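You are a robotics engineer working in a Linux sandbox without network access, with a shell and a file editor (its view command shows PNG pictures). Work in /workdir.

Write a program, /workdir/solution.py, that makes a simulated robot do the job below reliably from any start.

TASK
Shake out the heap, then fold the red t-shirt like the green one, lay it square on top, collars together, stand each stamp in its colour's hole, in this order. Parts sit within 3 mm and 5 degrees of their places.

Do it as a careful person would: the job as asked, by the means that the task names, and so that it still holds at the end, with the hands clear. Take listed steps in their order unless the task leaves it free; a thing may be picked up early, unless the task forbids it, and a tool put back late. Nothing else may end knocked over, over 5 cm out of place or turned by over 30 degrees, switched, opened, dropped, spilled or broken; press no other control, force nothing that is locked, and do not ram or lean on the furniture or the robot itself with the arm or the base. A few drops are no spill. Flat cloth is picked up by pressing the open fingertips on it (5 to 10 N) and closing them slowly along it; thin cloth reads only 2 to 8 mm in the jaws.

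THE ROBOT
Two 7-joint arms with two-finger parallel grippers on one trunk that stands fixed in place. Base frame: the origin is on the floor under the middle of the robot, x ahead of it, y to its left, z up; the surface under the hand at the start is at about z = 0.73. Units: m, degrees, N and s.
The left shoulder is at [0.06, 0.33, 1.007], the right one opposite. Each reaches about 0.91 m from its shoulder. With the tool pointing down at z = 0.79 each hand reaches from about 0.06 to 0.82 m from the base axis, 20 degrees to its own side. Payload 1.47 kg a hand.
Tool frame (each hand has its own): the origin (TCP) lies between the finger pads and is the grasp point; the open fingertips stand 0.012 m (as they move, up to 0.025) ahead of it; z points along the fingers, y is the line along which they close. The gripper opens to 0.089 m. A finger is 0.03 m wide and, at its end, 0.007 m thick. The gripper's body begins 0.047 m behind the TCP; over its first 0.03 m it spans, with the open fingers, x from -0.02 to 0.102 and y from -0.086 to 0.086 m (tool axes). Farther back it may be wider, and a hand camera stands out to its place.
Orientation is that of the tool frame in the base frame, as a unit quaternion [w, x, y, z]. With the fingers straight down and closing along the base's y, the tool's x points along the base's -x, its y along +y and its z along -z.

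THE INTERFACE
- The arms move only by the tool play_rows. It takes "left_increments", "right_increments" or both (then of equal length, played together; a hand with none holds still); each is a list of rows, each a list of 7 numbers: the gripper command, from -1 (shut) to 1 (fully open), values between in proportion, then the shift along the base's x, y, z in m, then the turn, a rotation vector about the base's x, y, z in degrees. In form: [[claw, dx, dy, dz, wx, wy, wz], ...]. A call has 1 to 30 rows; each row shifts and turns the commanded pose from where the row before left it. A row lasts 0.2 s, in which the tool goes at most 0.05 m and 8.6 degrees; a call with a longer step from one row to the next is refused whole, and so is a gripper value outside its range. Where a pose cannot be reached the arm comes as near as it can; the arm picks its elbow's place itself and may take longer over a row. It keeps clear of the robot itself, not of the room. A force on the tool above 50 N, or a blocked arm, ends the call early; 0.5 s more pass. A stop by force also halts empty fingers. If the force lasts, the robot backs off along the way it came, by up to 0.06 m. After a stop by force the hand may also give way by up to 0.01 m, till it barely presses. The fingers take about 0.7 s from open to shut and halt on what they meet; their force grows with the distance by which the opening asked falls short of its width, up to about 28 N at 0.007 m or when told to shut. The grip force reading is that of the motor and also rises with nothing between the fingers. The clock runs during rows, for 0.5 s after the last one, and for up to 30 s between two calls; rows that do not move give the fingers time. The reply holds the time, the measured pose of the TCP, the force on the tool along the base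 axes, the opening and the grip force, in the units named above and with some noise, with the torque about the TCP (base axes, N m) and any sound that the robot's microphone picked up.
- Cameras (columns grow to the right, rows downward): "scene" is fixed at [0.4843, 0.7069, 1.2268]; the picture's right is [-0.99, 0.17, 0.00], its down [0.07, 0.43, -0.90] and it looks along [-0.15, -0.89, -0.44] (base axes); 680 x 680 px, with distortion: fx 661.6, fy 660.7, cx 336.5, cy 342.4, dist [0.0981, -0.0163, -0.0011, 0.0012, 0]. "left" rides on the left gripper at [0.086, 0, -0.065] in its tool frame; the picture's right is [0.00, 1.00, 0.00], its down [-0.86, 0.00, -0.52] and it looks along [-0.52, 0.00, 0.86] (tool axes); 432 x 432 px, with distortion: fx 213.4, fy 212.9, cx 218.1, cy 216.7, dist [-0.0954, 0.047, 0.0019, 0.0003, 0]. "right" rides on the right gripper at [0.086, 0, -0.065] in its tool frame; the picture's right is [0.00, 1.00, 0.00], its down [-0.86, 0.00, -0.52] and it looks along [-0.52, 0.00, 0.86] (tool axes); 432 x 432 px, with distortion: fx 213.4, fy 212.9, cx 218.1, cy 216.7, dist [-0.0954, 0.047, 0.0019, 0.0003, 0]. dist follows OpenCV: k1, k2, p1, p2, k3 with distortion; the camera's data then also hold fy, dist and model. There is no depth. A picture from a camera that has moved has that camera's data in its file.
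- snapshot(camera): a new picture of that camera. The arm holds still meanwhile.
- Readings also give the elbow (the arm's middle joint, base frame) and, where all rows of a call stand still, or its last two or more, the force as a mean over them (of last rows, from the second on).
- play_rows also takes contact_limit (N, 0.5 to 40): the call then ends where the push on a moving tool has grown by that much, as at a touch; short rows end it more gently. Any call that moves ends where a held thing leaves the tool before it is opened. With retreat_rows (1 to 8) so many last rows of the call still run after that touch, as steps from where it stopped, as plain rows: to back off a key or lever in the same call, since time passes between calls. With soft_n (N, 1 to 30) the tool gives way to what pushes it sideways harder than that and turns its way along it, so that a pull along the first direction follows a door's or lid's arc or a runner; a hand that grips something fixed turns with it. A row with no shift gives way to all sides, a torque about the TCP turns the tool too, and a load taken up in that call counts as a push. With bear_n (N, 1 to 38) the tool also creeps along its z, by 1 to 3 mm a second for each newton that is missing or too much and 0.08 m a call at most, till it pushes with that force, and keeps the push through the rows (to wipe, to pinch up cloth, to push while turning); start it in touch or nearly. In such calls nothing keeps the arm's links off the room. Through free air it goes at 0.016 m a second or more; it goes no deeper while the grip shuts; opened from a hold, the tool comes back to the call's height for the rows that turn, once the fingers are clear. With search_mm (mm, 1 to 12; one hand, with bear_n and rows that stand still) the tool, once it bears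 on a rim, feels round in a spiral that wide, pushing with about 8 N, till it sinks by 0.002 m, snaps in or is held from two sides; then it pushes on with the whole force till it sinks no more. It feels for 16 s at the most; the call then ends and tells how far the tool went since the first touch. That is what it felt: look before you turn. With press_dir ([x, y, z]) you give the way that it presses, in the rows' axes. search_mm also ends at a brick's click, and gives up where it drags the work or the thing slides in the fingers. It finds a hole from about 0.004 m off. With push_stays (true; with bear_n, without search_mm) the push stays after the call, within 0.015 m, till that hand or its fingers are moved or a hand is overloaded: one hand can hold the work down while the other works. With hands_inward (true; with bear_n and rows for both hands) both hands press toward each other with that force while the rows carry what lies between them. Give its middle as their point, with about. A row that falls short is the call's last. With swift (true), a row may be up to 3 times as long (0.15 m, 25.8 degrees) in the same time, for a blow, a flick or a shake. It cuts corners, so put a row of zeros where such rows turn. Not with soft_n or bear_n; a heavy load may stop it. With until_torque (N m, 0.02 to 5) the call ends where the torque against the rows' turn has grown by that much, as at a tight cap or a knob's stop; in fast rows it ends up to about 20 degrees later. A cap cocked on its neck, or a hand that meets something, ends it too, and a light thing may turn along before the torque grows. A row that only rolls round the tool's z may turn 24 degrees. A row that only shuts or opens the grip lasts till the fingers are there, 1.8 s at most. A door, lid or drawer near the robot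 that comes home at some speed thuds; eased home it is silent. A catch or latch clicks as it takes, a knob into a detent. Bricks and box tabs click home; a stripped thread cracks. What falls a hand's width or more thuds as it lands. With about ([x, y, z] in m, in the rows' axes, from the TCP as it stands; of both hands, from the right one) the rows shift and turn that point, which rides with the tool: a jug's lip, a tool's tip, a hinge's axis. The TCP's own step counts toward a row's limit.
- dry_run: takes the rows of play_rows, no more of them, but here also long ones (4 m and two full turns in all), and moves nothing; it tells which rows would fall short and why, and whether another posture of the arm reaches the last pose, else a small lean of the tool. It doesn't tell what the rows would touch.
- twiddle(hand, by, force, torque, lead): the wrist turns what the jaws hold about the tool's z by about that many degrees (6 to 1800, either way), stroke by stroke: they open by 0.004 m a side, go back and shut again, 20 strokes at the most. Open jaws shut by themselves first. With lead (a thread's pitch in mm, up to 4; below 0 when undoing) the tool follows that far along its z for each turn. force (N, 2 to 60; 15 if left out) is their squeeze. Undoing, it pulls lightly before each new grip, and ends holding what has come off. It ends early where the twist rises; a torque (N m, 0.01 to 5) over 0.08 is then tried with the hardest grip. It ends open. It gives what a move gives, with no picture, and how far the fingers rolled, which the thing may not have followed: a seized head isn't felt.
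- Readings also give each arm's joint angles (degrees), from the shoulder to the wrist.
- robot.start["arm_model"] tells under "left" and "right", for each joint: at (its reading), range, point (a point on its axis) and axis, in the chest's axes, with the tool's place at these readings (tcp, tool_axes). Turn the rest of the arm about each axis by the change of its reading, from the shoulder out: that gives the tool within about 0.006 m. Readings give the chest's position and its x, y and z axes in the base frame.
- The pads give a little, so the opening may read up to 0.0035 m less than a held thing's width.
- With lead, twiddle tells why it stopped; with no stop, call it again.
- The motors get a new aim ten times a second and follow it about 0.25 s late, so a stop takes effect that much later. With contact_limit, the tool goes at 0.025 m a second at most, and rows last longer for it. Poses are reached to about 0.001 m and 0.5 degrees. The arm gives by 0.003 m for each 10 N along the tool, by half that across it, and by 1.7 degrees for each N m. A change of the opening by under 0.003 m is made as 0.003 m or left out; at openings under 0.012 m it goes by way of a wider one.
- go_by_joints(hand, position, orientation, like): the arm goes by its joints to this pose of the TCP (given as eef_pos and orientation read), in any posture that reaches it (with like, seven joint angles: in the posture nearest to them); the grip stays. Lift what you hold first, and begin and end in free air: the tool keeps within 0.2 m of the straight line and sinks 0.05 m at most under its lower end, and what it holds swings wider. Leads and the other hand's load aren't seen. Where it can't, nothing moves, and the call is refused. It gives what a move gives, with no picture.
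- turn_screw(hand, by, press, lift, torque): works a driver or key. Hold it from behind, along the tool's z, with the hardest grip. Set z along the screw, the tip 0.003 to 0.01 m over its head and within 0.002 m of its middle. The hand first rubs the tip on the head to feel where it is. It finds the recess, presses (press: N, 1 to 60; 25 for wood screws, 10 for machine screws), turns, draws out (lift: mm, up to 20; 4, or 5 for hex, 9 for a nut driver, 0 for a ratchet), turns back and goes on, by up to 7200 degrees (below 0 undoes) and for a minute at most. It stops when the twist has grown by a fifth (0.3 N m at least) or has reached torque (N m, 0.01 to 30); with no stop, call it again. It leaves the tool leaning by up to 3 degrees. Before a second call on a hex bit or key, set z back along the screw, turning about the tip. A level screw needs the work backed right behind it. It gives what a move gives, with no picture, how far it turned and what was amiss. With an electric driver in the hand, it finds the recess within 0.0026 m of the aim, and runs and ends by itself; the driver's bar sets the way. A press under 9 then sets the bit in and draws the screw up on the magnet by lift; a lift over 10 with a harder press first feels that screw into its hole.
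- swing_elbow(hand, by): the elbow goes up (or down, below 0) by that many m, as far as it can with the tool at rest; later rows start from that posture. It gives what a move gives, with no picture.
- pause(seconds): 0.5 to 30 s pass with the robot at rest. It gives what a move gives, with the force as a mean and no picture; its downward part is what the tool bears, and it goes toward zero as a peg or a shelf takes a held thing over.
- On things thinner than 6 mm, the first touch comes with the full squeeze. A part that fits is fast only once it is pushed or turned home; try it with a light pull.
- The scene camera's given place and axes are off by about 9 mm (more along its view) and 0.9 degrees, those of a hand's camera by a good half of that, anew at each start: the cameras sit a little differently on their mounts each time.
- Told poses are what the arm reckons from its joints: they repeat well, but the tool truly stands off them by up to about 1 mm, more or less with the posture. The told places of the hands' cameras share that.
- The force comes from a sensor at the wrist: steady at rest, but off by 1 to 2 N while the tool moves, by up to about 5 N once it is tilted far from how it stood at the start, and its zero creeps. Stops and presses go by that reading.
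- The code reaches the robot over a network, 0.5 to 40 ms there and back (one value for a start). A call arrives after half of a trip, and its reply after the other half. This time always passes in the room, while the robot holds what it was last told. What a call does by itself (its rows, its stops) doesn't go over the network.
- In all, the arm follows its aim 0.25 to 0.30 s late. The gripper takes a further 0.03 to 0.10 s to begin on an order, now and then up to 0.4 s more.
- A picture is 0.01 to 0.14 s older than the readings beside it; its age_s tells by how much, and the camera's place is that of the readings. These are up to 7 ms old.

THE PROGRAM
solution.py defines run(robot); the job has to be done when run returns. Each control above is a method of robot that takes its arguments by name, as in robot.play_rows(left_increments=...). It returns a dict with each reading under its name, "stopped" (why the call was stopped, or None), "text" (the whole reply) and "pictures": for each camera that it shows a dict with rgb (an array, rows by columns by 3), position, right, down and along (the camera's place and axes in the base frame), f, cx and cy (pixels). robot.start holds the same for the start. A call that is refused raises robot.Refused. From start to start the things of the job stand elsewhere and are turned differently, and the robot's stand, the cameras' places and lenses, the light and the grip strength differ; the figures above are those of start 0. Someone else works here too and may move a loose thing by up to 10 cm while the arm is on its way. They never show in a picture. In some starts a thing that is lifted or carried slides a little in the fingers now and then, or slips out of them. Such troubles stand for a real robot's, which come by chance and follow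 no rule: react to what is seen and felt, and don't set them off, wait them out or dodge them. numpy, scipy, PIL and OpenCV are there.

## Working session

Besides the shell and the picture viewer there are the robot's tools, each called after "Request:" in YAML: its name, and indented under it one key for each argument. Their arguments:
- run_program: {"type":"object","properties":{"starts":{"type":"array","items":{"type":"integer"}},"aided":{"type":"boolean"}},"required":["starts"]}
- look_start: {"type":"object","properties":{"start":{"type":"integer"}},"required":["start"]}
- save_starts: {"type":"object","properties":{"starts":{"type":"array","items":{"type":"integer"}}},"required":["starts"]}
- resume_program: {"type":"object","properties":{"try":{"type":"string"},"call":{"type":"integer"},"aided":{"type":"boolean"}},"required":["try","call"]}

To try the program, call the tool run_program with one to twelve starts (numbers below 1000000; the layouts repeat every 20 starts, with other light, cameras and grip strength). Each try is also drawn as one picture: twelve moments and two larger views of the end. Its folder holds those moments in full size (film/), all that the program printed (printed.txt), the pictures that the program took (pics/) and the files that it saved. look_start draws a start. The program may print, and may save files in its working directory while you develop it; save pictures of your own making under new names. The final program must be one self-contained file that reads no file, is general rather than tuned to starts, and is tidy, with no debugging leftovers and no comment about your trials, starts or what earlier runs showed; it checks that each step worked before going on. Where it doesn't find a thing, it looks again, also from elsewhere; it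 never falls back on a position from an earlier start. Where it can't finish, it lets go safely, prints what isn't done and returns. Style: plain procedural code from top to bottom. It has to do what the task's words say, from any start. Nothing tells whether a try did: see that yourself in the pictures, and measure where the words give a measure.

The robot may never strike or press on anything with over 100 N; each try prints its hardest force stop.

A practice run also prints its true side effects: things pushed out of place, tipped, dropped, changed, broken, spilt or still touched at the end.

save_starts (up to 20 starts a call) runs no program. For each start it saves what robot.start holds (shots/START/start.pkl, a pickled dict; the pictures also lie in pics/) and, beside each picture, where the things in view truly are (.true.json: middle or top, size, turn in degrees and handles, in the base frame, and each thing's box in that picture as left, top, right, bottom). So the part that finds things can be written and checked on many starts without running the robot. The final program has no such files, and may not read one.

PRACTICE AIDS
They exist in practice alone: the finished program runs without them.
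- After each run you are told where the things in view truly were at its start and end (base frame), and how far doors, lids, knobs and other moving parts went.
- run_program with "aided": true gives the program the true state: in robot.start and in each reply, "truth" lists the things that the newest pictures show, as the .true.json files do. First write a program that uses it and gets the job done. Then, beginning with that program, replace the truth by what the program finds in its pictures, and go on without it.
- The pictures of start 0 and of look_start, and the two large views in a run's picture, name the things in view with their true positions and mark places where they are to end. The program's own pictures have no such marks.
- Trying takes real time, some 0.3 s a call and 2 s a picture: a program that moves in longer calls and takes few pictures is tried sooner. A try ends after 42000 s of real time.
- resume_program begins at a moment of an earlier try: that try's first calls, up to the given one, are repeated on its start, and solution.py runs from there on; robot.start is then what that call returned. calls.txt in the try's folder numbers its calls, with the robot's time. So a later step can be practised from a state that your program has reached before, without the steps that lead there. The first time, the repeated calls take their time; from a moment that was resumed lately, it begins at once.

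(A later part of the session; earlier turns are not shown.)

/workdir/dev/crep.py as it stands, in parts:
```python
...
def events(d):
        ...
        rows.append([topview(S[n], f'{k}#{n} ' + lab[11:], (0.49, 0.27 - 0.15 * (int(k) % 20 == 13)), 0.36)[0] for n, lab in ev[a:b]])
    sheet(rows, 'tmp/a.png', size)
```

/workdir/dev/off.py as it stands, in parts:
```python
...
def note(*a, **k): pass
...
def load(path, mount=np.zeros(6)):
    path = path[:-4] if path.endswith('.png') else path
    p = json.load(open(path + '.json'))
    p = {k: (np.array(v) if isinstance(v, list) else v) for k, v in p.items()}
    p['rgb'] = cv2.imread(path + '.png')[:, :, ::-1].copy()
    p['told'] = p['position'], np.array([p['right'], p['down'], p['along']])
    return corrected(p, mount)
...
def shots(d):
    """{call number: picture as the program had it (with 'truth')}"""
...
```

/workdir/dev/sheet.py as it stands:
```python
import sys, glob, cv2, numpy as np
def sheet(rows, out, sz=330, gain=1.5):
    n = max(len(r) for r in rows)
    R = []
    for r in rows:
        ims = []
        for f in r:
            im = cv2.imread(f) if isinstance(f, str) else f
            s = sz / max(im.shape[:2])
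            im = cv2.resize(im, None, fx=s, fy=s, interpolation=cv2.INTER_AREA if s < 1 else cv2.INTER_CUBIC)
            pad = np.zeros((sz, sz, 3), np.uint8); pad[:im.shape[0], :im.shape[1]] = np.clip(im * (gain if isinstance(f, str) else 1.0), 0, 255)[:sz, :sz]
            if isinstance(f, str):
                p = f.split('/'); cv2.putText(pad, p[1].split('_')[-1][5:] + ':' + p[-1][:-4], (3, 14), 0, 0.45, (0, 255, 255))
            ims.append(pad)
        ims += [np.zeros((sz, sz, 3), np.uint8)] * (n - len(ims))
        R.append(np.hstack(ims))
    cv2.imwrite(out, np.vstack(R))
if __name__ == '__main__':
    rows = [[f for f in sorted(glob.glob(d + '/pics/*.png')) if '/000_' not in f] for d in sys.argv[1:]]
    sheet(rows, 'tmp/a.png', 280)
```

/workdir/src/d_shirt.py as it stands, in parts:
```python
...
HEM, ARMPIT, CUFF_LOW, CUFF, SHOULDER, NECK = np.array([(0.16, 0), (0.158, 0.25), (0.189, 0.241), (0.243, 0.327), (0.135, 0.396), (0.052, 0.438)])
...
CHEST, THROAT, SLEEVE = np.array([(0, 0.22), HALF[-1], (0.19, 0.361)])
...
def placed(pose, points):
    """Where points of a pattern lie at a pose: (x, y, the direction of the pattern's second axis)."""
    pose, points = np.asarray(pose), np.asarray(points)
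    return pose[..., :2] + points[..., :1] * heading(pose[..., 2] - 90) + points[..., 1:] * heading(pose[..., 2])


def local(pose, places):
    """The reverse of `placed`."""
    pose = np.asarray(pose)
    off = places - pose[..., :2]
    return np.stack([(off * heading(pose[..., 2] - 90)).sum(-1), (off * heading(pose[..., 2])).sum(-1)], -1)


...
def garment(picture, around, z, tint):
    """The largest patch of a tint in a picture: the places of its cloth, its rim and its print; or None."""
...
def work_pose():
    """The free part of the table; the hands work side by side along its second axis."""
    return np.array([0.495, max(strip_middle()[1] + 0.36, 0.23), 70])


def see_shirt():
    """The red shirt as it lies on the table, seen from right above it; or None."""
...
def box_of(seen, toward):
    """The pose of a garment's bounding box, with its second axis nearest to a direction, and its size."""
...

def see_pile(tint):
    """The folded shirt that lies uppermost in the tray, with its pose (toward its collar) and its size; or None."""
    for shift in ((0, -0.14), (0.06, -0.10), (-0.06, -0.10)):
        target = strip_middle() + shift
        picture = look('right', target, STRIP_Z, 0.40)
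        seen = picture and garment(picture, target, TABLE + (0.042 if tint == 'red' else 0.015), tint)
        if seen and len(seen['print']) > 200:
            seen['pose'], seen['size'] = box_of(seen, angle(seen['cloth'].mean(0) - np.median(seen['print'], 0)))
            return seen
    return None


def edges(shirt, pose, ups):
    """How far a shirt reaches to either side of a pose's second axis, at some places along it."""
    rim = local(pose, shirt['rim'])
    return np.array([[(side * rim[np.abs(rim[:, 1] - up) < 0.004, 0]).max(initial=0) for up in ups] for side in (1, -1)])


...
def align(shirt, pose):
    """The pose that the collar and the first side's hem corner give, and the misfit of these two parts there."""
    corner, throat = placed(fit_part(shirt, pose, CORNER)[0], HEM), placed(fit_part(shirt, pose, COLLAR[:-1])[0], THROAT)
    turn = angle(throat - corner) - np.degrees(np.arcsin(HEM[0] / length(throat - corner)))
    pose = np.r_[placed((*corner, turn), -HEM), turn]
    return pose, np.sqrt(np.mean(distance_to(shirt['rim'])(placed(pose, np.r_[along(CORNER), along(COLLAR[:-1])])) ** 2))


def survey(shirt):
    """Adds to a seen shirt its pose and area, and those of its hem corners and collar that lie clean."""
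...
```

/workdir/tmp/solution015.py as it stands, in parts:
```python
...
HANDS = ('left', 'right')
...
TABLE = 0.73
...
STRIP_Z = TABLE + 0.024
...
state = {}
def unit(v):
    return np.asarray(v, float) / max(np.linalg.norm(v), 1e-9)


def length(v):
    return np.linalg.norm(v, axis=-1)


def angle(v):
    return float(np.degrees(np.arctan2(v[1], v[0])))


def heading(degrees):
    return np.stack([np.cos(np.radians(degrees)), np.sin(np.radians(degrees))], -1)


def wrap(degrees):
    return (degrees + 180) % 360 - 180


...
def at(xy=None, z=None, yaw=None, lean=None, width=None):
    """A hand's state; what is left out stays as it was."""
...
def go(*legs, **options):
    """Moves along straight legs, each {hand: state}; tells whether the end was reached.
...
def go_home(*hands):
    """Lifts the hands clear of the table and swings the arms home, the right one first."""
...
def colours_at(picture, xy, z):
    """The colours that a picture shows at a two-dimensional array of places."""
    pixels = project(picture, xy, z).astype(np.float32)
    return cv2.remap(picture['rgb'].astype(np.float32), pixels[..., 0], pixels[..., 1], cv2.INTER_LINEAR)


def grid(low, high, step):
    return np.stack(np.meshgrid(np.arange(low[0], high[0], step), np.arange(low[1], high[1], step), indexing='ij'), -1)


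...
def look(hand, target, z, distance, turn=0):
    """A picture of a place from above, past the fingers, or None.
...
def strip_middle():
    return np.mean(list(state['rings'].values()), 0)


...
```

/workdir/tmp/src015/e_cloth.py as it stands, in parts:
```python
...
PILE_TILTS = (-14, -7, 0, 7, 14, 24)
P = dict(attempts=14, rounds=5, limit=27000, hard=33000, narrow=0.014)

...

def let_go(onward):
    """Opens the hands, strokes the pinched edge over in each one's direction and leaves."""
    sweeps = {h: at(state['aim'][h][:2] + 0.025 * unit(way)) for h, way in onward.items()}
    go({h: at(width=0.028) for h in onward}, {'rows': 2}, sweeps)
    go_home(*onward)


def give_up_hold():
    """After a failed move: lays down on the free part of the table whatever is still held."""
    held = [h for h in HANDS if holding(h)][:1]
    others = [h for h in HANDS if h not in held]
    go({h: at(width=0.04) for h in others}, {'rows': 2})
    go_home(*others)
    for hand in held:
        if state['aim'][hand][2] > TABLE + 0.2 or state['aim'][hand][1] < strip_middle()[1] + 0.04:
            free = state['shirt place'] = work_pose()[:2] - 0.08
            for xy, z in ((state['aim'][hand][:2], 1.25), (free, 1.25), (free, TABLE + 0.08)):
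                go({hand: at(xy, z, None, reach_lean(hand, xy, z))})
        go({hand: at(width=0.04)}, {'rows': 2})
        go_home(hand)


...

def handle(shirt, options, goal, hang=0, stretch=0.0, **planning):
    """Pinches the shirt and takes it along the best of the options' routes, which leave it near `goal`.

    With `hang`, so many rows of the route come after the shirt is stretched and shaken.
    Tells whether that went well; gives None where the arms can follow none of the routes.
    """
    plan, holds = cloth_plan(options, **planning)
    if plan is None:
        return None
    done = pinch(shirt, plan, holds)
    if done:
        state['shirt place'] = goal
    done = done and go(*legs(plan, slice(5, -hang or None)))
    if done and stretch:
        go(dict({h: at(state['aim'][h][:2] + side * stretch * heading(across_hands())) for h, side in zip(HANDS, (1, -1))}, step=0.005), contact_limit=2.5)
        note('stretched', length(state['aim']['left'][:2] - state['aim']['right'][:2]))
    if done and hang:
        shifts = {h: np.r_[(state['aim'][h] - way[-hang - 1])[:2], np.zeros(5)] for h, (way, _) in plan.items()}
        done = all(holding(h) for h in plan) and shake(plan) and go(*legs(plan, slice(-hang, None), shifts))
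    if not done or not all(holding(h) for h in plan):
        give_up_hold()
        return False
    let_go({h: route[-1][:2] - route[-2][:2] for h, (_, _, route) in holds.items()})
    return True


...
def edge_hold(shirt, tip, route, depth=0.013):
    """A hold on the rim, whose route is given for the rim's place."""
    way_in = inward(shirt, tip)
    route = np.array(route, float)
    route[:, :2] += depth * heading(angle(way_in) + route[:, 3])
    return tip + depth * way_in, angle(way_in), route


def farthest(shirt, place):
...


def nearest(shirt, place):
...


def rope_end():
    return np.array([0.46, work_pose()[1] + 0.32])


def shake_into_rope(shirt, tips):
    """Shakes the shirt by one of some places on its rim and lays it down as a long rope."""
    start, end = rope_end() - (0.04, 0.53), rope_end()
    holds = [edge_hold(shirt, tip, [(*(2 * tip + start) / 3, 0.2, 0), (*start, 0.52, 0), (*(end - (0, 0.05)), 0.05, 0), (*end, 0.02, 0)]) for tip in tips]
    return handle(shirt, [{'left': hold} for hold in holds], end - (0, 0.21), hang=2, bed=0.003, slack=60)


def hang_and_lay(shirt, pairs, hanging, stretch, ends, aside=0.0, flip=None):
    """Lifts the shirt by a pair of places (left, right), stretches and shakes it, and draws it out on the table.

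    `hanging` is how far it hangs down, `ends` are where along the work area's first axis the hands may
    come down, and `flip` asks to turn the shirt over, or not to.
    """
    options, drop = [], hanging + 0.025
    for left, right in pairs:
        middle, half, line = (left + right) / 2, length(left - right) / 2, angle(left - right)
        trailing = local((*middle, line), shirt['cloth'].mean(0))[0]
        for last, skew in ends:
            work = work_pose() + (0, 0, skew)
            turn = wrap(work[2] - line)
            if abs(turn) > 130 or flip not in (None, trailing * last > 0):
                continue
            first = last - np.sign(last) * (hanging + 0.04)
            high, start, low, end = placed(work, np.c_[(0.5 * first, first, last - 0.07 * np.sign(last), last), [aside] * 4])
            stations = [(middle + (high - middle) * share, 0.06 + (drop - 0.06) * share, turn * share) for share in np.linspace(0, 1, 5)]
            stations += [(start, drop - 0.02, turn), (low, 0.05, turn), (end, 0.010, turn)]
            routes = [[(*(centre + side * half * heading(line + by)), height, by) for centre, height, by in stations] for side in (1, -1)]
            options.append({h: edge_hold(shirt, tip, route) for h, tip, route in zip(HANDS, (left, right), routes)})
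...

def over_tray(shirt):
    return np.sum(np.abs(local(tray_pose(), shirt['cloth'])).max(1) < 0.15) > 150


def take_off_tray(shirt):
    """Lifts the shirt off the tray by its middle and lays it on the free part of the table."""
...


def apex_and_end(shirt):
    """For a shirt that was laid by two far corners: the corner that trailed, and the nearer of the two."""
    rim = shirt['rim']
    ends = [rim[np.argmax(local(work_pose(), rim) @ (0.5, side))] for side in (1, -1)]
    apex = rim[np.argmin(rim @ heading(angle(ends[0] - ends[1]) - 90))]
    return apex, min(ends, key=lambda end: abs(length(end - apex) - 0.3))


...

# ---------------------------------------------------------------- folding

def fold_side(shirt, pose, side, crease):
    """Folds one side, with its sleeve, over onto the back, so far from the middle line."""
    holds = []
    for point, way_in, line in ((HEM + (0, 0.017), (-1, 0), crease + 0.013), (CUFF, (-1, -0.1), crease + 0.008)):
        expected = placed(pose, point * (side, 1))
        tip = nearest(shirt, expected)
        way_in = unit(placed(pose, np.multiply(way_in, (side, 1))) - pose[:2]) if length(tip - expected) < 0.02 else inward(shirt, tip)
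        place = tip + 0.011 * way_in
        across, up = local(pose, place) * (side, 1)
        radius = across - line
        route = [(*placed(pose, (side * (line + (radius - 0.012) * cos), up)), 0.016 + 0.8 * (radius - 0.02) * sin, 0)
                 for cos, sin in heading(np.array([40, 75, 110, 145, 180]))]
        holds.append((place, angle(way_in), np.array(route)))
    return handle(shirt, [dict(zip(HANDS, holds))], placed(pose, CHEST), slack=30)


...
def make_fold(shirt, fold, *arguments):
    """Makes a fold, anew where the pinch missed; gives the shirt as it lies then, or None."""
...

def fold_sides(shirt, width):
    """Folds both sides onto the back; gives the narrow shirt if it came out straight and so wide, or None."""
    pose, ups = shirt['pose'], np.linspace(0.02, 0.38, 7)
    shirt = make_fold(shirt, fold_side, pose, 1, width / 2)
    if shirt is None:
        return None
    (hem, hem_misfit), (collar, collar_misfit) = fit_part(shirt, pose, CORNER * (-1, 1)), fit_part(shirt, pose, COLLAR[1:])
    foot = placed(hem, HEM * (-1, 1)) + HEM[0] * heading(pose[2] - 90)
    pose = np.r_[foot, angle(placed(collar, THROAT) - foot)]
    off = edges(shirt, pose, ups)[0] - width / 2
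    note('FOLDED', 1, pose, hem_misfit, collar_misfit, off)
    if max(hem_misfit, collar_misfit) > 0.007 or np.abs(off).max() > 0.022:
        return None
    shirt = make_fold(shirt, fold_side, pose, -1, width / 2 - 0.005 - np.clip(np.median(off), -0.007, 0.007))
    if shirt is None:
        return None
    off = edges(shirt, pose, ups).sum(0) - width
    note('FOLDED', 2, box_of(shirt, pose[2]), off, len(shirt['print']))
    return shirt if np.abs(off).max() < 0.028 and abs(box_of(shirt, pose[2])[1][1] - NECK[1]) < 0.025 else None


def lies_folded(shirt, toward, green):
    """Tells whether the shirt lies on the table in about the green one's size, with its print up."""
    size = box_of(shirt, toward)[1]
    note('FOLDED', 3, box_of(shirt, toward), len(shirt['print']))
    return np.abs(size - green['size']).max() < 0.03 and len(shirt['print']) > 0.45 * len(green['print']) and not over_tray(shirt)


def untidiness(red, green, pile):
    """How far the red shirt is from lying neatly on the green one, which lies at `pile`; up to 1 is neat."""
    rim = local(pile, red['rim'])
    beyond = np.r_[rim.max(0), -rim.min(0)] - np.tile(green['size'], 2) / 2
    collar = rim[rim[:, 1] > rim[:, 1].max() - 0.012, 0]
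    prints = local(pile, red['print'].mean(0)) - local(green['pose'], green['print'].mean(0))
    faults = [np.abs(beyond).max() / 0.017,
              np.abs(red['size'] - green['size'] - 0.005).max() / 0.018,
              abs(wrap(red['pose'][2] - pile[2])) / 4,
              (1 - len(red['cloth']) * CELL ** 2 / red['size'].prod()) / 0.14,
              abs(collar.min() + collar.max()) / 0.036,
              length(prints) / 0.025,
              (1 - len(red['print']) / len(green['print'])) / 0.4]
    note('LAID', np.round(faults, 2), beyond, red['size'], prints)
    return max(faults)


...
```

```bash
cd /workdir && python3 - <<'E'
def sub(path, old, new):
    s = open(path).read(); assert s.count(old) == 1, (path, old[:60], s.count(old)); open(path, 'w').write(s.replace(old, new))
def between(path, a, b, new):
    s = open(path).read(); i = s.index(a); j = s.index(b, i) if b else len(s); open(path, 'w').write(s[:i] + new + s[j:])
E = 'src/e_cloth.py'
sub(E, "P = dict(attempts=14, rounds=5, limit=27000, hard=33000, narrow=0.014)", "P = dict(attempts=16, rounds=12, limit=27000, hard=33000, narrow=0.016)")
between(E, 'def let_go(onward):', 'def give_up_hold', '''def let_go(strokes):
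    """Opens the hands, strokes the pinched edge over by each one's shift and leaves."""
    state['held at'] = state['aim'][min(strokes)][:2]
    go({h: at(width=0.028) for h in strokes}, {'rows': 2}, {h: at(state['aim'][h][:2] + shift) for h, shift in strokes.items()})
    go_home(*strokes)


''')
sub(E, "def handle(shirt, options, goal, hang=0, stretch=0.0, **planning):", "def handle(shirt, options, goal, hang=0, stretch=0.0, stroke=0.025, **planning):")
sub(E, "let_go({h: route[-1][:2] - route[-2][:2] for h,", "let_go({h: stroke * unit(route[-1][:2] - route[-2][:2]) for h,")
between(E, 'def rope_end():', 'def over_tray', '''def shake_into_rope(shirt, tips):
    """Shakes the shirt by one of some places on its rim and lays it down as a long rope."""
    end = np.array([0.46, work_pose()[1] + 0.32])
    start = end - (0.04, 0.53)
    holds = [edge_hold(shirt, tip, [(*(2 * tip + start) / 3, 0.2, 0), (*start, 0.52, 0), (*(end - (0, 0.05)), 0.05, 0), (*end, 0.02, 0)]) for tip in tips]
    return handle(shirt, [{'left': hold} for hold in holds], end - (0, 0.21), hang=2, bed=0.003, slack=60)


def hang_and_lay(shirt, pairs, hanging, stretch, last, aside=0.0, stroke=0.025):
    """Lifts the shirt by a pair of places (left, right), stretches and shakes it, and draws it out on the table.

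    `hanging` is how far it hangs down, and `last` where along the work area's first axis the hands come down.
    """
    options, work, drop, first = [], work_pose(), hanging + 0.025, last - np.sign(last) * (hanging + 0.04)
    high, start, low, end = placed(work, np.c_[(0.5 * first, first, last - 0.07 * np.sign(last), last), [aside] * 4])
    for left, right in pairs:
        middle, half, line = (left + right) / 2, length(left - right) / 2, angle(left - right)
        turn = wrap(work[2] - line)
        stations = [(middle + (high - middle) * share, 0.06 + (drop - 0.06) * share, turn * share) for share in np.linspace(0, 1, 5)]
        stations += [(start, drop - 0.02, turn), (low, 0.05, turn), (end, 0.010, turn)]
        routes = [[(*(centre + side * half * heading(line + by)), height, by) for centre, height, by in stations] for side in (1, -1)]
        if abs(turn) < 130:
            options.append({h: edge_hold(shirt, tip, route) for h, tip, route in zip(HANDS, (left, right), routes)})
    return handle(shirt, options, work[:2], hang=3, stretch=stretch, stroke=stroke, bed=0.002)


''')
between(E, 'def apex_and_end', '# ---------------------------------------------------------------- folding', '''def outermost(shirt, ahead):
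    """The two places on the rim that lie farthest to the left and right, `ahead` along the work area's first axis."""
    return [shirt['rim'][np.argmax(local(work_pose(), shirt['rim']) @ (ahead, side))] for side in (1, -1)]


def apex_and_end(shirt):
    """For a shirt that was laid by two far corners: the corner that trailed, and the nearer of the two."""
    ends = outermost(shirt, 0.5)
    apex = shirt['rim'][np.argmin(shirt['rim'] @ heading(angle(ends[0] - ends[1]) - 90))]
    return apex, min(ends, key=lambda end: abs(length(end - apex) - 0.3))


def both_ways(a, b):
    return [(a, b), (b, a)]


def spreading_steps(shirt, history):
    """The steps that may spread the shirt further, the most promising first."""
    area, hems, collar, last = shirt['area'], shirt['hems'], shirt['collar'] is not None, history[-1]
    fitting = {'tray': over_tray(shirt),
               'side': (area > 0.115 and collar and 1 in hems or area > 0.09 and shirt['misfit'] < 0.007) and history[-4:] != ['side'] * 4,
               'hem': len(hems) == 2 and (area > 0.11 or last == 'diagonal') and 'hem' not in history[-2:],
               'shoulders': collar and (area > 0.095 or last == 'diagonal') and 'shoulders' not in history[-2:],
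               'tail': last in ('corner', 'shoulders') and 0.28 < length(np.subtract(*outermost(shirt, -1.25))) < 0.35,
               'corner': last == 'diagonal' and area > 0.045,
               'diagonal': history[-2:] == ['rope'] * 2,
               'rope': True,
               'any rope': True}
    return [step for step, fits in fitting.items() if fits]


def spreading_step(shirt, step):
    """Takes one step; tells whether it went well, or gives None where the arms can't take it."""
    if step == 'tray':
        return take_off_tray(shirt)
    if step == 'side':
        stroke = np.random.choice([0.025, 0.045])
        note('stroke', stroke)
        return hang_and_lay(shirt, [[nearest(shirt, placed(shirt['pose'], point)) for point in (HEM, SLEEVE)]], 0.41, 0.012, 0.18, stroke=stroke)
    if step == 'hem':
        return hang_and_lay(shirt, both_ways(*(nearest(shirt, hem) for hem in shirt['hems'].values())), 0.43, 0.025, -0.175)
    if step == 'shoulders':
        pair = [nearest(shirt, placed(shirt['collar'], SHOULDER * (side, 1))) for side in (1, -1)]
        return hang_and_lay(shirt, both_ways(*pair), 0.40, 0.012, 0.22)
    if step == 'tail':
        return hang_and_lay(shirt, both_ways(*outermost(shirt, -1.25)), 0.44, 0.025, 0.24)
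    if step == 'corner':
        return hang_and_lay(shirt, both_ways(*apex_and_end(shirt)), 0.44, 0.04, 0.24)
    tip = farthest(shirt, state.get('held at', shirt['cloth'].mean(0)))
    if step == 'diagonal':
        return hang_and_lay(shirt, [(farthest(shirt, tip), tip)], 0.31, 0.04, 0.135, aside=0.04)
    return shake_into_rope(shirt, [tip] if step == 'rope' else shirt['rim'][::len(shirt['rim']) // 4])


def lies_spread(shirt):
    """Tells whether the shirt lies flat and face down in the work area, with its collar toward the tray.

    Its far edge and sleeve may be turned back a little.
    """
    work, pose = work_pose(), shirt['pose']
    in_place = abs(wrap(pose[2] - work[2] + 183)) < 14 and length(placed(pose, CHEST) - work[:2]) < 0.08
    across, far = local(pose, shirt['rim'])[:, 0], edges(shirt, pose, np.linspace(0.03, 0.21, 4))[1]
    note('SIDES', across.max(), across.min(), far)
    flat = shirt['misfit'] < 0.007 and across.max() > 0.225 and across.min() < -0.15 and np.abs(far - 0.145).max() < 0.028
    return in_place and flat and len(shirt['print']) < 300


def spread_shirt():
    """Shakes the shirt out till it lies spread; gives it as it lies then, or None."""
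    history = ['']
    for attempt in range(P['attempts']):
        shirt = see_shirt()
        if shirt is None or time.time() > state['began'] + P['hard']:
            return None
        survey(shirt)
        note('SHIRT', attempt, history[-1], 'area', shirt['area'], 'print', len(shirt['print']), shirt['pose'], 'misfit', shirt['misfit'], 'hems', list(shirt['hems']), 'collar', shirt['collar'] is not None)
        if history[-1] == 'side' and lies_spread(shirt):
            return shirt
        for step in spreading_steps(shirt, history):
            done = spreading_step(shirt, step)
            note('STEP', step.replace(' ', '_'), done)
            if done is not None:
                history.append(step.split()[-1] if done else 'failed')
                break
    return None


''')
between(E, '''    for point, way_in, line in ((HEM + (0, 0.017)''', "        holds.append((place, angle(way_in)", '''    for point, way_in in ((HEM + (0, 0.017), (-1, 0)), (CUFF, (-1, -0.1))):
        way_in = unit(placed(pose, np.multiply(way_in, (side, 1))) - pose[:2])
        place = nearest(shirt, placed(pose, point * (side, 1))) + 0.011 * way_in
        across, up = local(pose, place) * (side, 1)
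        radius = 0.9 * (across - crease)
        route = [(*placed(pose, (side * (across - radius + (radius - 0.012) * cos), up)), 0.016 + 0.8 * (radius - 0.02) * sin, 0)
                 for cos, sin in heading(np.array([40, 75, 110, 145, 180]))]
''')
between(E, 'def fold_sides', 'def lies_folded', '''def fold_sides(shirt, width):
    """Folds the far side and then the near one onto the back; gives the narrow shirt if it came out straight and so wide, or None."""
    pose, ups = shirt['pose'], np.linspace(0.02, 0.38, 7)
    shirt = make_fold(shirt, fold_side, pose, -1, width / 2)
    if shirt is None:
        return None
    pose, misfit = align(shirt, pose)
    off = edges(shirt, pose, ups)[1] - width / 2
    note('FOLDED', 1, pose, misfit, off)
    if misfit > 0.009 or np.abs(off).max() > 0.018:
        return None
    shirt = make_fold(shirt, fold_side, pose, 1, width / 2 - np.clip(np.median(off), -0.005, 0.005))
    if shirt is None:
        return None
    off = edges(shirt, pose, ups).sum(0) - width
    note('FOLDED', 2, box_of(shirt, pose[2]), off, len(shirt['print']))
    return shirt if np.abs(off).max() < 0.025 and abs(box_of(shirt, pose[2])[1][1] - NECK[1]) < 0.025 else None


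''')
sub(E, "np.abs(beyond).max() / 0.017,", "np.abs(beyond).max() / 0.016,")
sub(E, "green['size'] - 0.005).max() / 0.018", "green['size'] - 0.008).max() / 0.016")
sub(E, "red['size'].prod()) / 0.14", "red['size'].prod()) / 0.13")
sub(E, "length(prints) / 0.025", "length(prints) / 0.022")
E
cat > tmp/c37.py <<'E'
"""New judge on all piles: c37.py RUN..."""
import sys; sys.path.insert(0,'/workdir/dev')
import off
from crep import *
for run in sys.argv[1:]:
  for d in sorted(glob.glob(f'runs/{run}_start*')):
    ev=events(d); reds=[n for n,lab in ev if lab.startswith('seen red')]
    if not reds: continue
    S=shots(d)
    for m in reds:
        n=[n for n,lab in ev if lab.startswith('seen green') and n<m][-1]
        state['rings']=S[n]['rings']; off.look=lambda *a:S[n]; green=see_pile('green')
        off.look=lambda *a:S[m]; red=see_pile('red'); out=[]
        off.note=lambda *a:out.extend(a[1:])
        f=untidiness(red,green,green['pose']); print('%-12s %.2f'%(d[5:],f),out[0],out[1].round(3),out[2].round(3),out[3].round(3),'green',green['pose'][2].round(1),green['size'].round(3),S[n]['truth'].get('folded green t-shirt',{}).get('yaw'))
E
python3 tmp/c37.py 014 015
```

```text
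014_start41  1.75 [1.75 1.62 0.79 0.73 0.14 0.13 0.64] [0.006 0.007 0.028 0.007] [0.215 0.228] [0.002 0.002] green -0.5 [0.181 0.218] -91.0
014_start41  1.61 [1.37 1.61 0.24 0.74 0.07 0.42 0.63] [ 0.012 -0.002  0.022  0.012] [0.214 0.227] [-0.002 -0.009] green -0.4 [0.18  0.218] -91.0
014_start42  2.08 [1.98 2.08 1.2  1.01 0.36 1.34 0.99] [0.032 0.001 0.015 0.013] [0.222 0.237] [-0.003 -0.029] green -0.5 [0.181 0.219] -91.0
014_start42  1.61 [1.1  1.61 0.4  0.87 0.42 0.35 0.6 ] [0.018 0.005 0.016 0.01 ] [0.214 0.233] [0.006 0.005] green -0.6 [0.181 0.218] -91.0
014_start44  2.10 [1.37 2.1  0.22 0.89 0.31 0.47 0.7 ] [0.02  0.    0.022 0.01 ] [0.222 0.228] [ 0.009 -0.004] green -0.4 [0.18  0.218] -91.0
014_start44  1.62 [1.62 1.36 0.51 0.88 0.49 0.5  0.6 ] [0.004 0.    0.026 0.01 ] [0.21  0.226] [ 0.006 -0.009] green -0.1 [0.18  0.218] -91.0
014_start51  4.86 [2.87 4.86 0.11 1.59 1.15 0.61 0.65] [0.04  0.004 0.046 0.01 ] [0.264 0.231] [-0.013 -0.001] green -0.2 [0.178 0.218] -91.0
014_start52  1.60 [1.12 1.6  0.18 0.78 0.54 0.51 0.62] [ 0.016 -0.009  0.018  0.017] [0.214 0.226] [ 0.006 -0.009] green -0.5 [0.181 0.218] -91.0
014_start54  1.87 [1.87 1.61 0.57 0.83 0.32 0.41 0.65] [ 0.004 -0.006  0.03   0.012] [0.212 0.228] [ 0.008 -0.003] green -0.3 [0.178 0.218] -91.0
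014_start54  1.50 [1.36 1.5  0.48 0.7  0.01 0.78 0.71] [0.01  0.015 0.022 0.009] [0.211 0.238] [0.013 0.011] green -0.7 [0.179 0.217] -91.0
014_start55  1.76 [1.22 1.76 0.34 0.84 0.36 0.64 0.54] [ 0.02  -0.011  0.016  0.014] [0.217 0.221] [ 0.013 -0.006] green -0.5 [0.181 0.217] -91.0
014_start56  1.71 [1.61 1.71 0.71 0.79 0.59 0.51 0.61] [0.012 0.001 0.026 0.011] [0.216 0.229] [ 0.006 -0.009] green -0.6 [0.181 0.218] -91.0
014_start59  1.99 [1.99 1.75 0.51 0.93 0.35 0.8  0.71] [ 0.004 -0.006  0.032  0.013] [0.216 0.224] [-0.016 -0.007] green -0.5 [0.18  0.217] -91.0
014_start73  1.17 [0.99 1.17 0.19 0.96 0.14 0.46 0.58] [ 0.016 -0.001  0.01   0.009] [0.207 0.226] [ 0.006 -0.009] green -0.4 [0.18  0.218] -91.0
014_start73  1.37 [1.11 1.37 0.31 0.9  0.92 0.55 0.3 ] [ 0.011 -0.     0.018  0.007] [0.21  0.223] [-0.001  0.012] green -0.4 [0.181 0.218] -91.0
015_start60  2.25 [0.72 0.58 0.26 1.15 2.25 0.48 0.68] [0.012 0.003 0.006 0.004] [0.198 0.227] [-0.007  0.008] green -0.6 [0.181 0.218] None
015_start63  1.04 [0.4  0.34 0.1  1.04 0.13 0.17 0.67] [0.004 0.006 0.004 0.006] [0.188 0.231] [-0.002  0.003] green -0.2 [0.18  0.218] None
015_start65  2.65 [0.91 0.75 0.28 0.82 2.65 0.73 0.71] [ 0.006 -0.005  0.014  0.015] [0.201 0.225] [ 0.005 -0.015] green -0.4 [0.18  0.218] None
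015_start65  3.54 [2.48 3.44 0.76 1.9  3.54 0.25 0.72] [0.04  0.006 0.024 0.008] [0.241 0.237] [-0.006 -0.001] green -0.3 [0.178 0.218] None
015_start66  1.13 [0.99 0.35 0.6  1.13 0.81 0.22 0.67] [-0.002  0.004  0.016  0.006] [0.192 0.23 ] [0.002 0.004] green -0.7 [0.179 0.218] None
015_start66  1.21 [0.88 1.21 0.22 0.91 0.43 0.49 0.6 ] [0.014 0.003 0.014 0.003] [0.208 0.224] [ 0.006 -0.009] green -0.7 [0.181 0.218] None
015_start67  3.96 [2.86 3.96 1.01 1.56 0.66 0.45 0.74] [0.046 0.    0.028 0.004] [0.252 0.229] [-0.009 -0.004] green -0.2 [0.18  0.218] None
015_start68  0.99 [0.99 0.75 0.25 0.92 0.49 0.39 0.63] [ 0.004 -0.001  0.016  0.01 ] [0.202 0.225] [-0.002  0.008] green -0.3 [0.182 0.218] None
015_start69  2.92 [0.62 0.59 0.08 1.02 2.92 0.47 0.62] [0.007 0.001 0.01  0.008] [0.198 0.226] [-0.004  0.009] green -0.5 [0.181 0.218] None
015_start69  1.04 [0.87 0.42 0.94 1.04 0.36 0.51 0.71] [-0.001  0.001  0.014  0.006] [0.195 0.222] [-0.011 -0.003] green -0.6 [0.181 0.218] None
015_start70  0.99 [0.99 0.88 0.32 0.77 0.2  0.69 0.61] [0.005 0.    0.016 0.009] [0.203 0.226] [-0.012 -0.009] green -0.5 [0.181 0.218] None
015_start72  1.02 [0.52 0.2  0.69 1.02 0.76 0.43 0.59] [-0.004  0.006  0.008  0.008] [0.185 0.229] [ 0.009 -0.004] green -0.3 [0.18  0.218] None
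015_start72  2.29 [1.61 2.29 0.7  1.14 0.46 0.72 0.7 ] [0.026 0.    0.018 0.006] [0.223 0.225] [-0.013 -0.009] green -0.3 [0.178 0.218] None
015_start77  2.50 [2.25 2.5  0.39 1.41 0.26 0.1  0.66] [0.012 0.011 0.036 0.004] [0.228 0.232] [-0.002 -0.001] green -0.4 [0.18  0.218] None
015_start78  3.18 [2.46 3.18 0.73 1.58 0.59 0.6  0.64] [0.039 0.    0.02  0.009] [0.237 0.233] [-0.007 -0.011] green -0.4 [0.179 0.218] None
```

```bash
cd /workdir && cat > tmp/c38.py <<'E'
"""Collects the pile pictures: c38.py RUN... -> tmp/piles.pkl"""
import sys; sys.path.insert(0,'/workdir/dev')
import off
from crep import *
out=[]
for run in sys.argv[1:]:
  for d in sorted(glob.glob(f'runs/{run}_start*')):
    ev=events(d); reds=[n for n,lab in ev if lab.startswith('seen red')]
    if not reds: continue
    S=shots(d)
    for m in reds:
        n=[n for n,lab in ev if lab.startswith('seen green') and n<m][-1]
        out.append((d[5:].replace('_start','/'),S[n],S[m]))
pickle.dump(out,open('tmp/piles.pkl','wb'))
E
python3 tmp/c38.py 014 015; cat > tmp/c39.py <<'E'
import sys; sys.path.insert(0,'/workdir/dev')
import off
from crep import *
ims=[]
for k,(name,G,R) in enumerate(pickle.load(open('tmp/piles.pkl','rb'))):
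  for tint,p,z in (('green',G,0.755),('red',R,0.772)):
    if tint=='green' and k%5: continue
    state['rings']=G['rings']; off.look=lambda *a:G; green=see_pile('green')
    g=grid((0.02,-0.11),(0.135,0.11),0.001)[::-1,:,::-1]
    v=colours_at(p,placed(green['pose'],g),z).max(-1); v=np.log(v+5)
    b=cv2.GaussianBlur(v,(0,0),1.5)-cv2.GaussianBlur(v,(0,0),6)
    im=cv2.cvtColor(np.uint8(np.clip(128+900*b,0,255)),cv2.COLOR_GRAY2BGR); cv2.putText(im,name+tint[0],(2,110),0,0.4,(0,255,255),1); ims.append(im)
ims+= [ims[0]*0]*(-len(ims)%6)
cv2.imwrite('tmp/a.png',cv2.resize(np.vstack([np.hstack(ims[i:i+6]) for i in range(0,len(ims),6)]),None,fx=1.4,fy=1.4))
E
python3 tmp/c39.py
```

```text
(no output)
```

View /workdir/tmp/a.png

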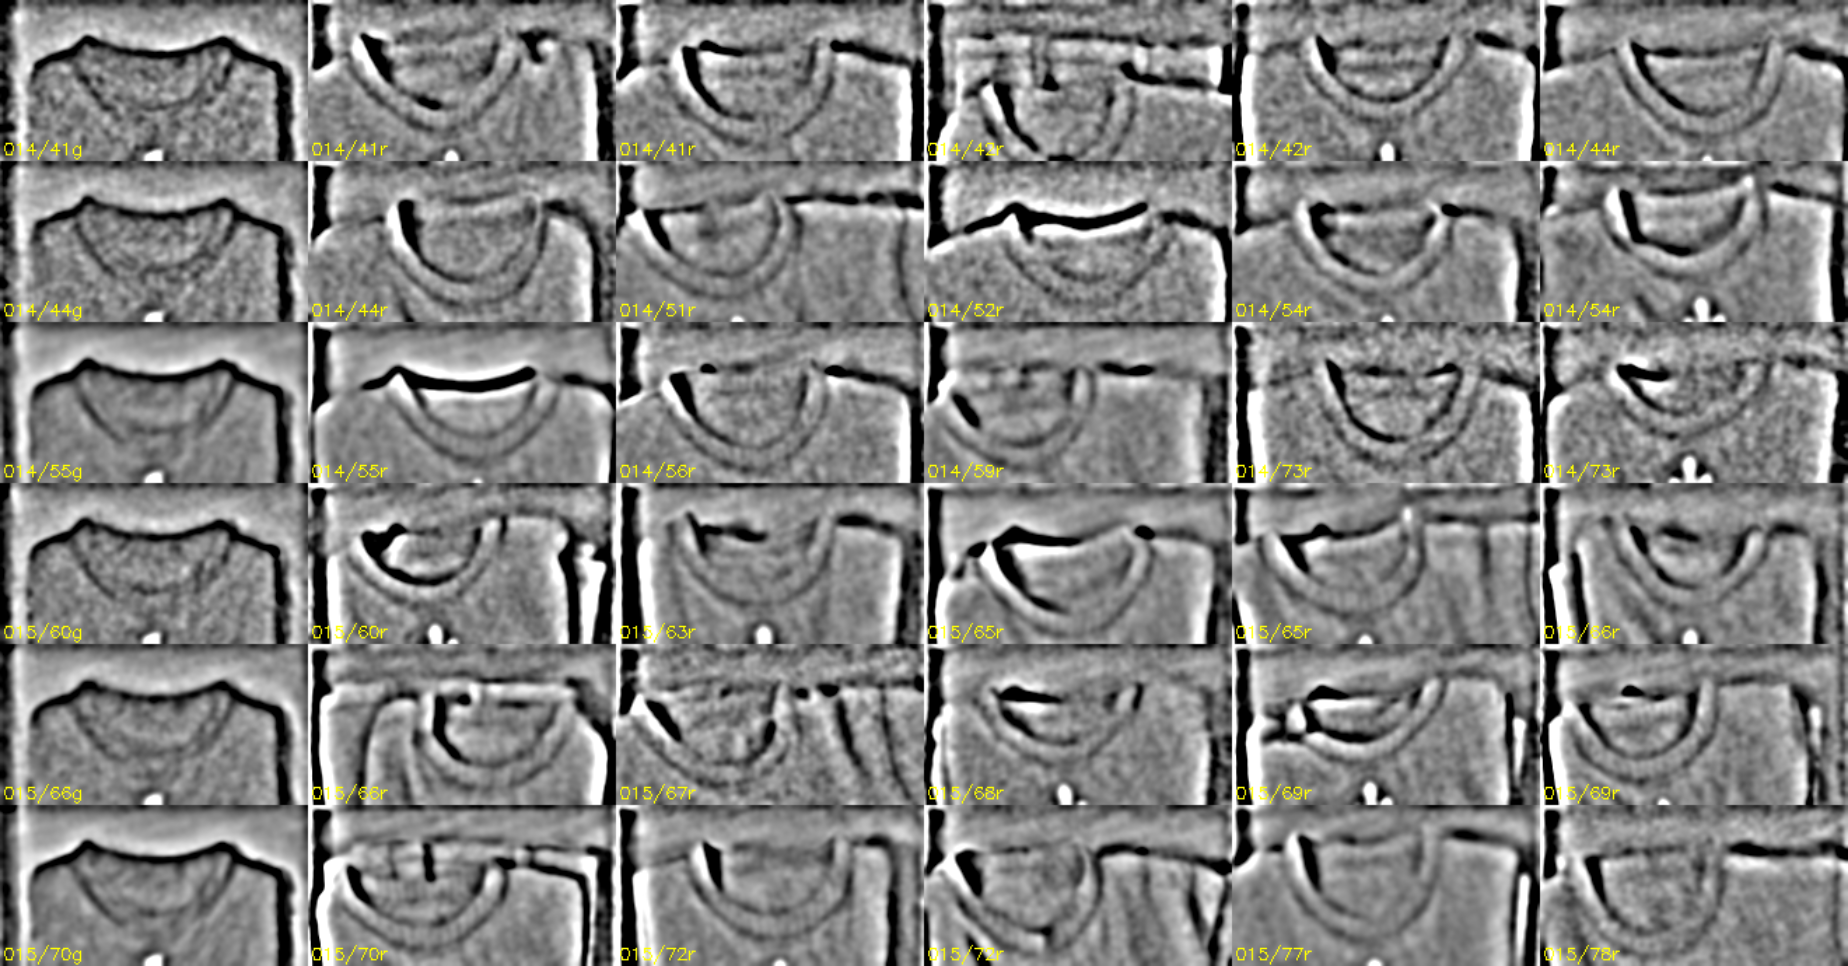

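```bash
cd /workdir && python3 - <<'E'
def sub(path, old, new):
    s = open(path).read(); assert s.count(old) == 1, (path, old[:60], s.count(old)); open(path, 'w').write(s.replace(old, new))
D, E = 'src/d_shirt.py', 'src/e_cloth.py'
sub(D, 'def see_pile(tint):', '''def collar_in(picture, pose, z):
    """The middle of a folded shirt's neck opening, found by the light band between its two dark seams."""
    step, low = 0.001, np.array([-0.13, 0.0])
    view = np.log(5 + colours_at(picture, placed(pose, grid(low, (0.13, 0.15), step)), z).max(-1))
    relief = np.clip(cv2.GaussianBlur(view, (0, 0), 1.5) - cv2.GaussianBlur(view, (0, 0), 6), -0.03, 0.03)
    middles, arc = grid((-0.06, 0.07), (0.06, 0.125), 0.002).reshape(-1, 1, 2), heading(np.arange(195, 346, 3))
    scores = [sum(weight * map_coordinates(relief, (middles + arc * np.add((half, depth), out) - low).T / step, order=1).mean(0)
                  for out, weight in ((-0.0065, -1), (0, 2), (0.0065, -1)))
              for half in (0.042, 0.046, 0.05) for depth in (0.04, 0.048, 0.056)]
    note('collar', np.max(scores))
    return placed(pose, middles[np.argmax(np.max(scores, 0)), 0])


def see_pile(tint):''')
sub(D, '''        target = strip_middle() + shift
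        picture = look('right', target, STRIP_Z, 0.40)
        seen = picture and garment(picture, target, TABLE + (0.042 if tint == 'red' else 0.015), tint)
''', '''        target, z = strip_middle() + shift, TABLE + (0.042 if tint == 'red' else 0.015)
        picture = look('right', target, STRIP_Z, 0.40)
        seen = picture and garment(picture, target, z, tint)
''')
sub(D, '''np.median(seen['print'], 0)))
''', '''np.median(seen['print'], 0)))
            seen['collar'] = collar_in(picture, seen['pose'], z)
''')
E
cat > tmp/c39.py <<'E'
import sys; sys.path.insert(0,'/workdir/dev')
import off
from crep import *
ims=[]; gs=[]
for k,(name,G,R) in enumerate(pickle.load(open('tmp/piles.pkl','rb'))):
  for tint,p,z in (('green',G,0.745),('red',R,0.772)):
    out=[]; off.note=lambda *a:out.append(a[1])
    state['rings']=G['rings']; off.look=lambda *a:G; green=see_pile('green')
    off.look=lambda *a:p; s=see_pile(tint); c=local(green['pose'],s['collar'])
    if tint=='green': gs.append((*c,out[-1]))
    if tint=='green' and k%5: continue
    g=grid((0.02,-0.11),(0.135,0.11),0.001)[::-1,:,::-1]
    v=colours_at(p,placed(green['pose'],g),z).max(-1); v=np.log(v+5)
    b=cv2.GaussianBlur(v,(0,0),1.5)-cv2.GaussianBlur(v,(0,0),6)
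    im=cv2.cvtColor(np.uint8(np.clip(128+900*b,0,255)),cv2.COLOR_GRAY2BGR); cv2.putText(im,name+tint[0]+' %.0f %.0f s%.0f'%(*1000*c,1000*out[-1]),(2,110),0,0.4,(0,255,255),1); ims.append(im)
    cv2.circle(im,(int((c[0]+0.11)/0.001),int((0.135-c[1])/0.001)),3,(0,0,255),-1)
ims+= [ims[0]*0]*(-len(ims)%6)
cv2.imwrite('tmp/a.png',cv2.resize(np.vstack([np.hstack(ims[i:i+6]) for i in range(0,len(ims),6)]),None,fx=1.2,fy=1.2))
print((1000*np.array(gs)).round().T)
E
python3 tmp/c39.py
```

```text
[[  0.   8.  10.   6.   8.  10.   6.  10. -16.   8.   8.   0. -18.   0.   0. -18.   0.   8.   8.   8.  10. -18.  10.   8. -18. -18. -16.  -2.   6.   8.]
 [ 76.  86. 108.  88.  88. 108. 108.  88.  94. 108. 108. 106.  86.  78. 114.  86.  76. 108. 108. 106.  88.  96. 106. 108. 102. 102.  94.  76. 108. 114.]
 [ 47.  45.  54.  52.  45.  52.  50.  57.  42.  51.  44.  49.  52.  54.  44.  45.  45.  43.  47.  43.  52.  47.  50.  51.  44.  43.  44.  46.  43.  46.]]
```

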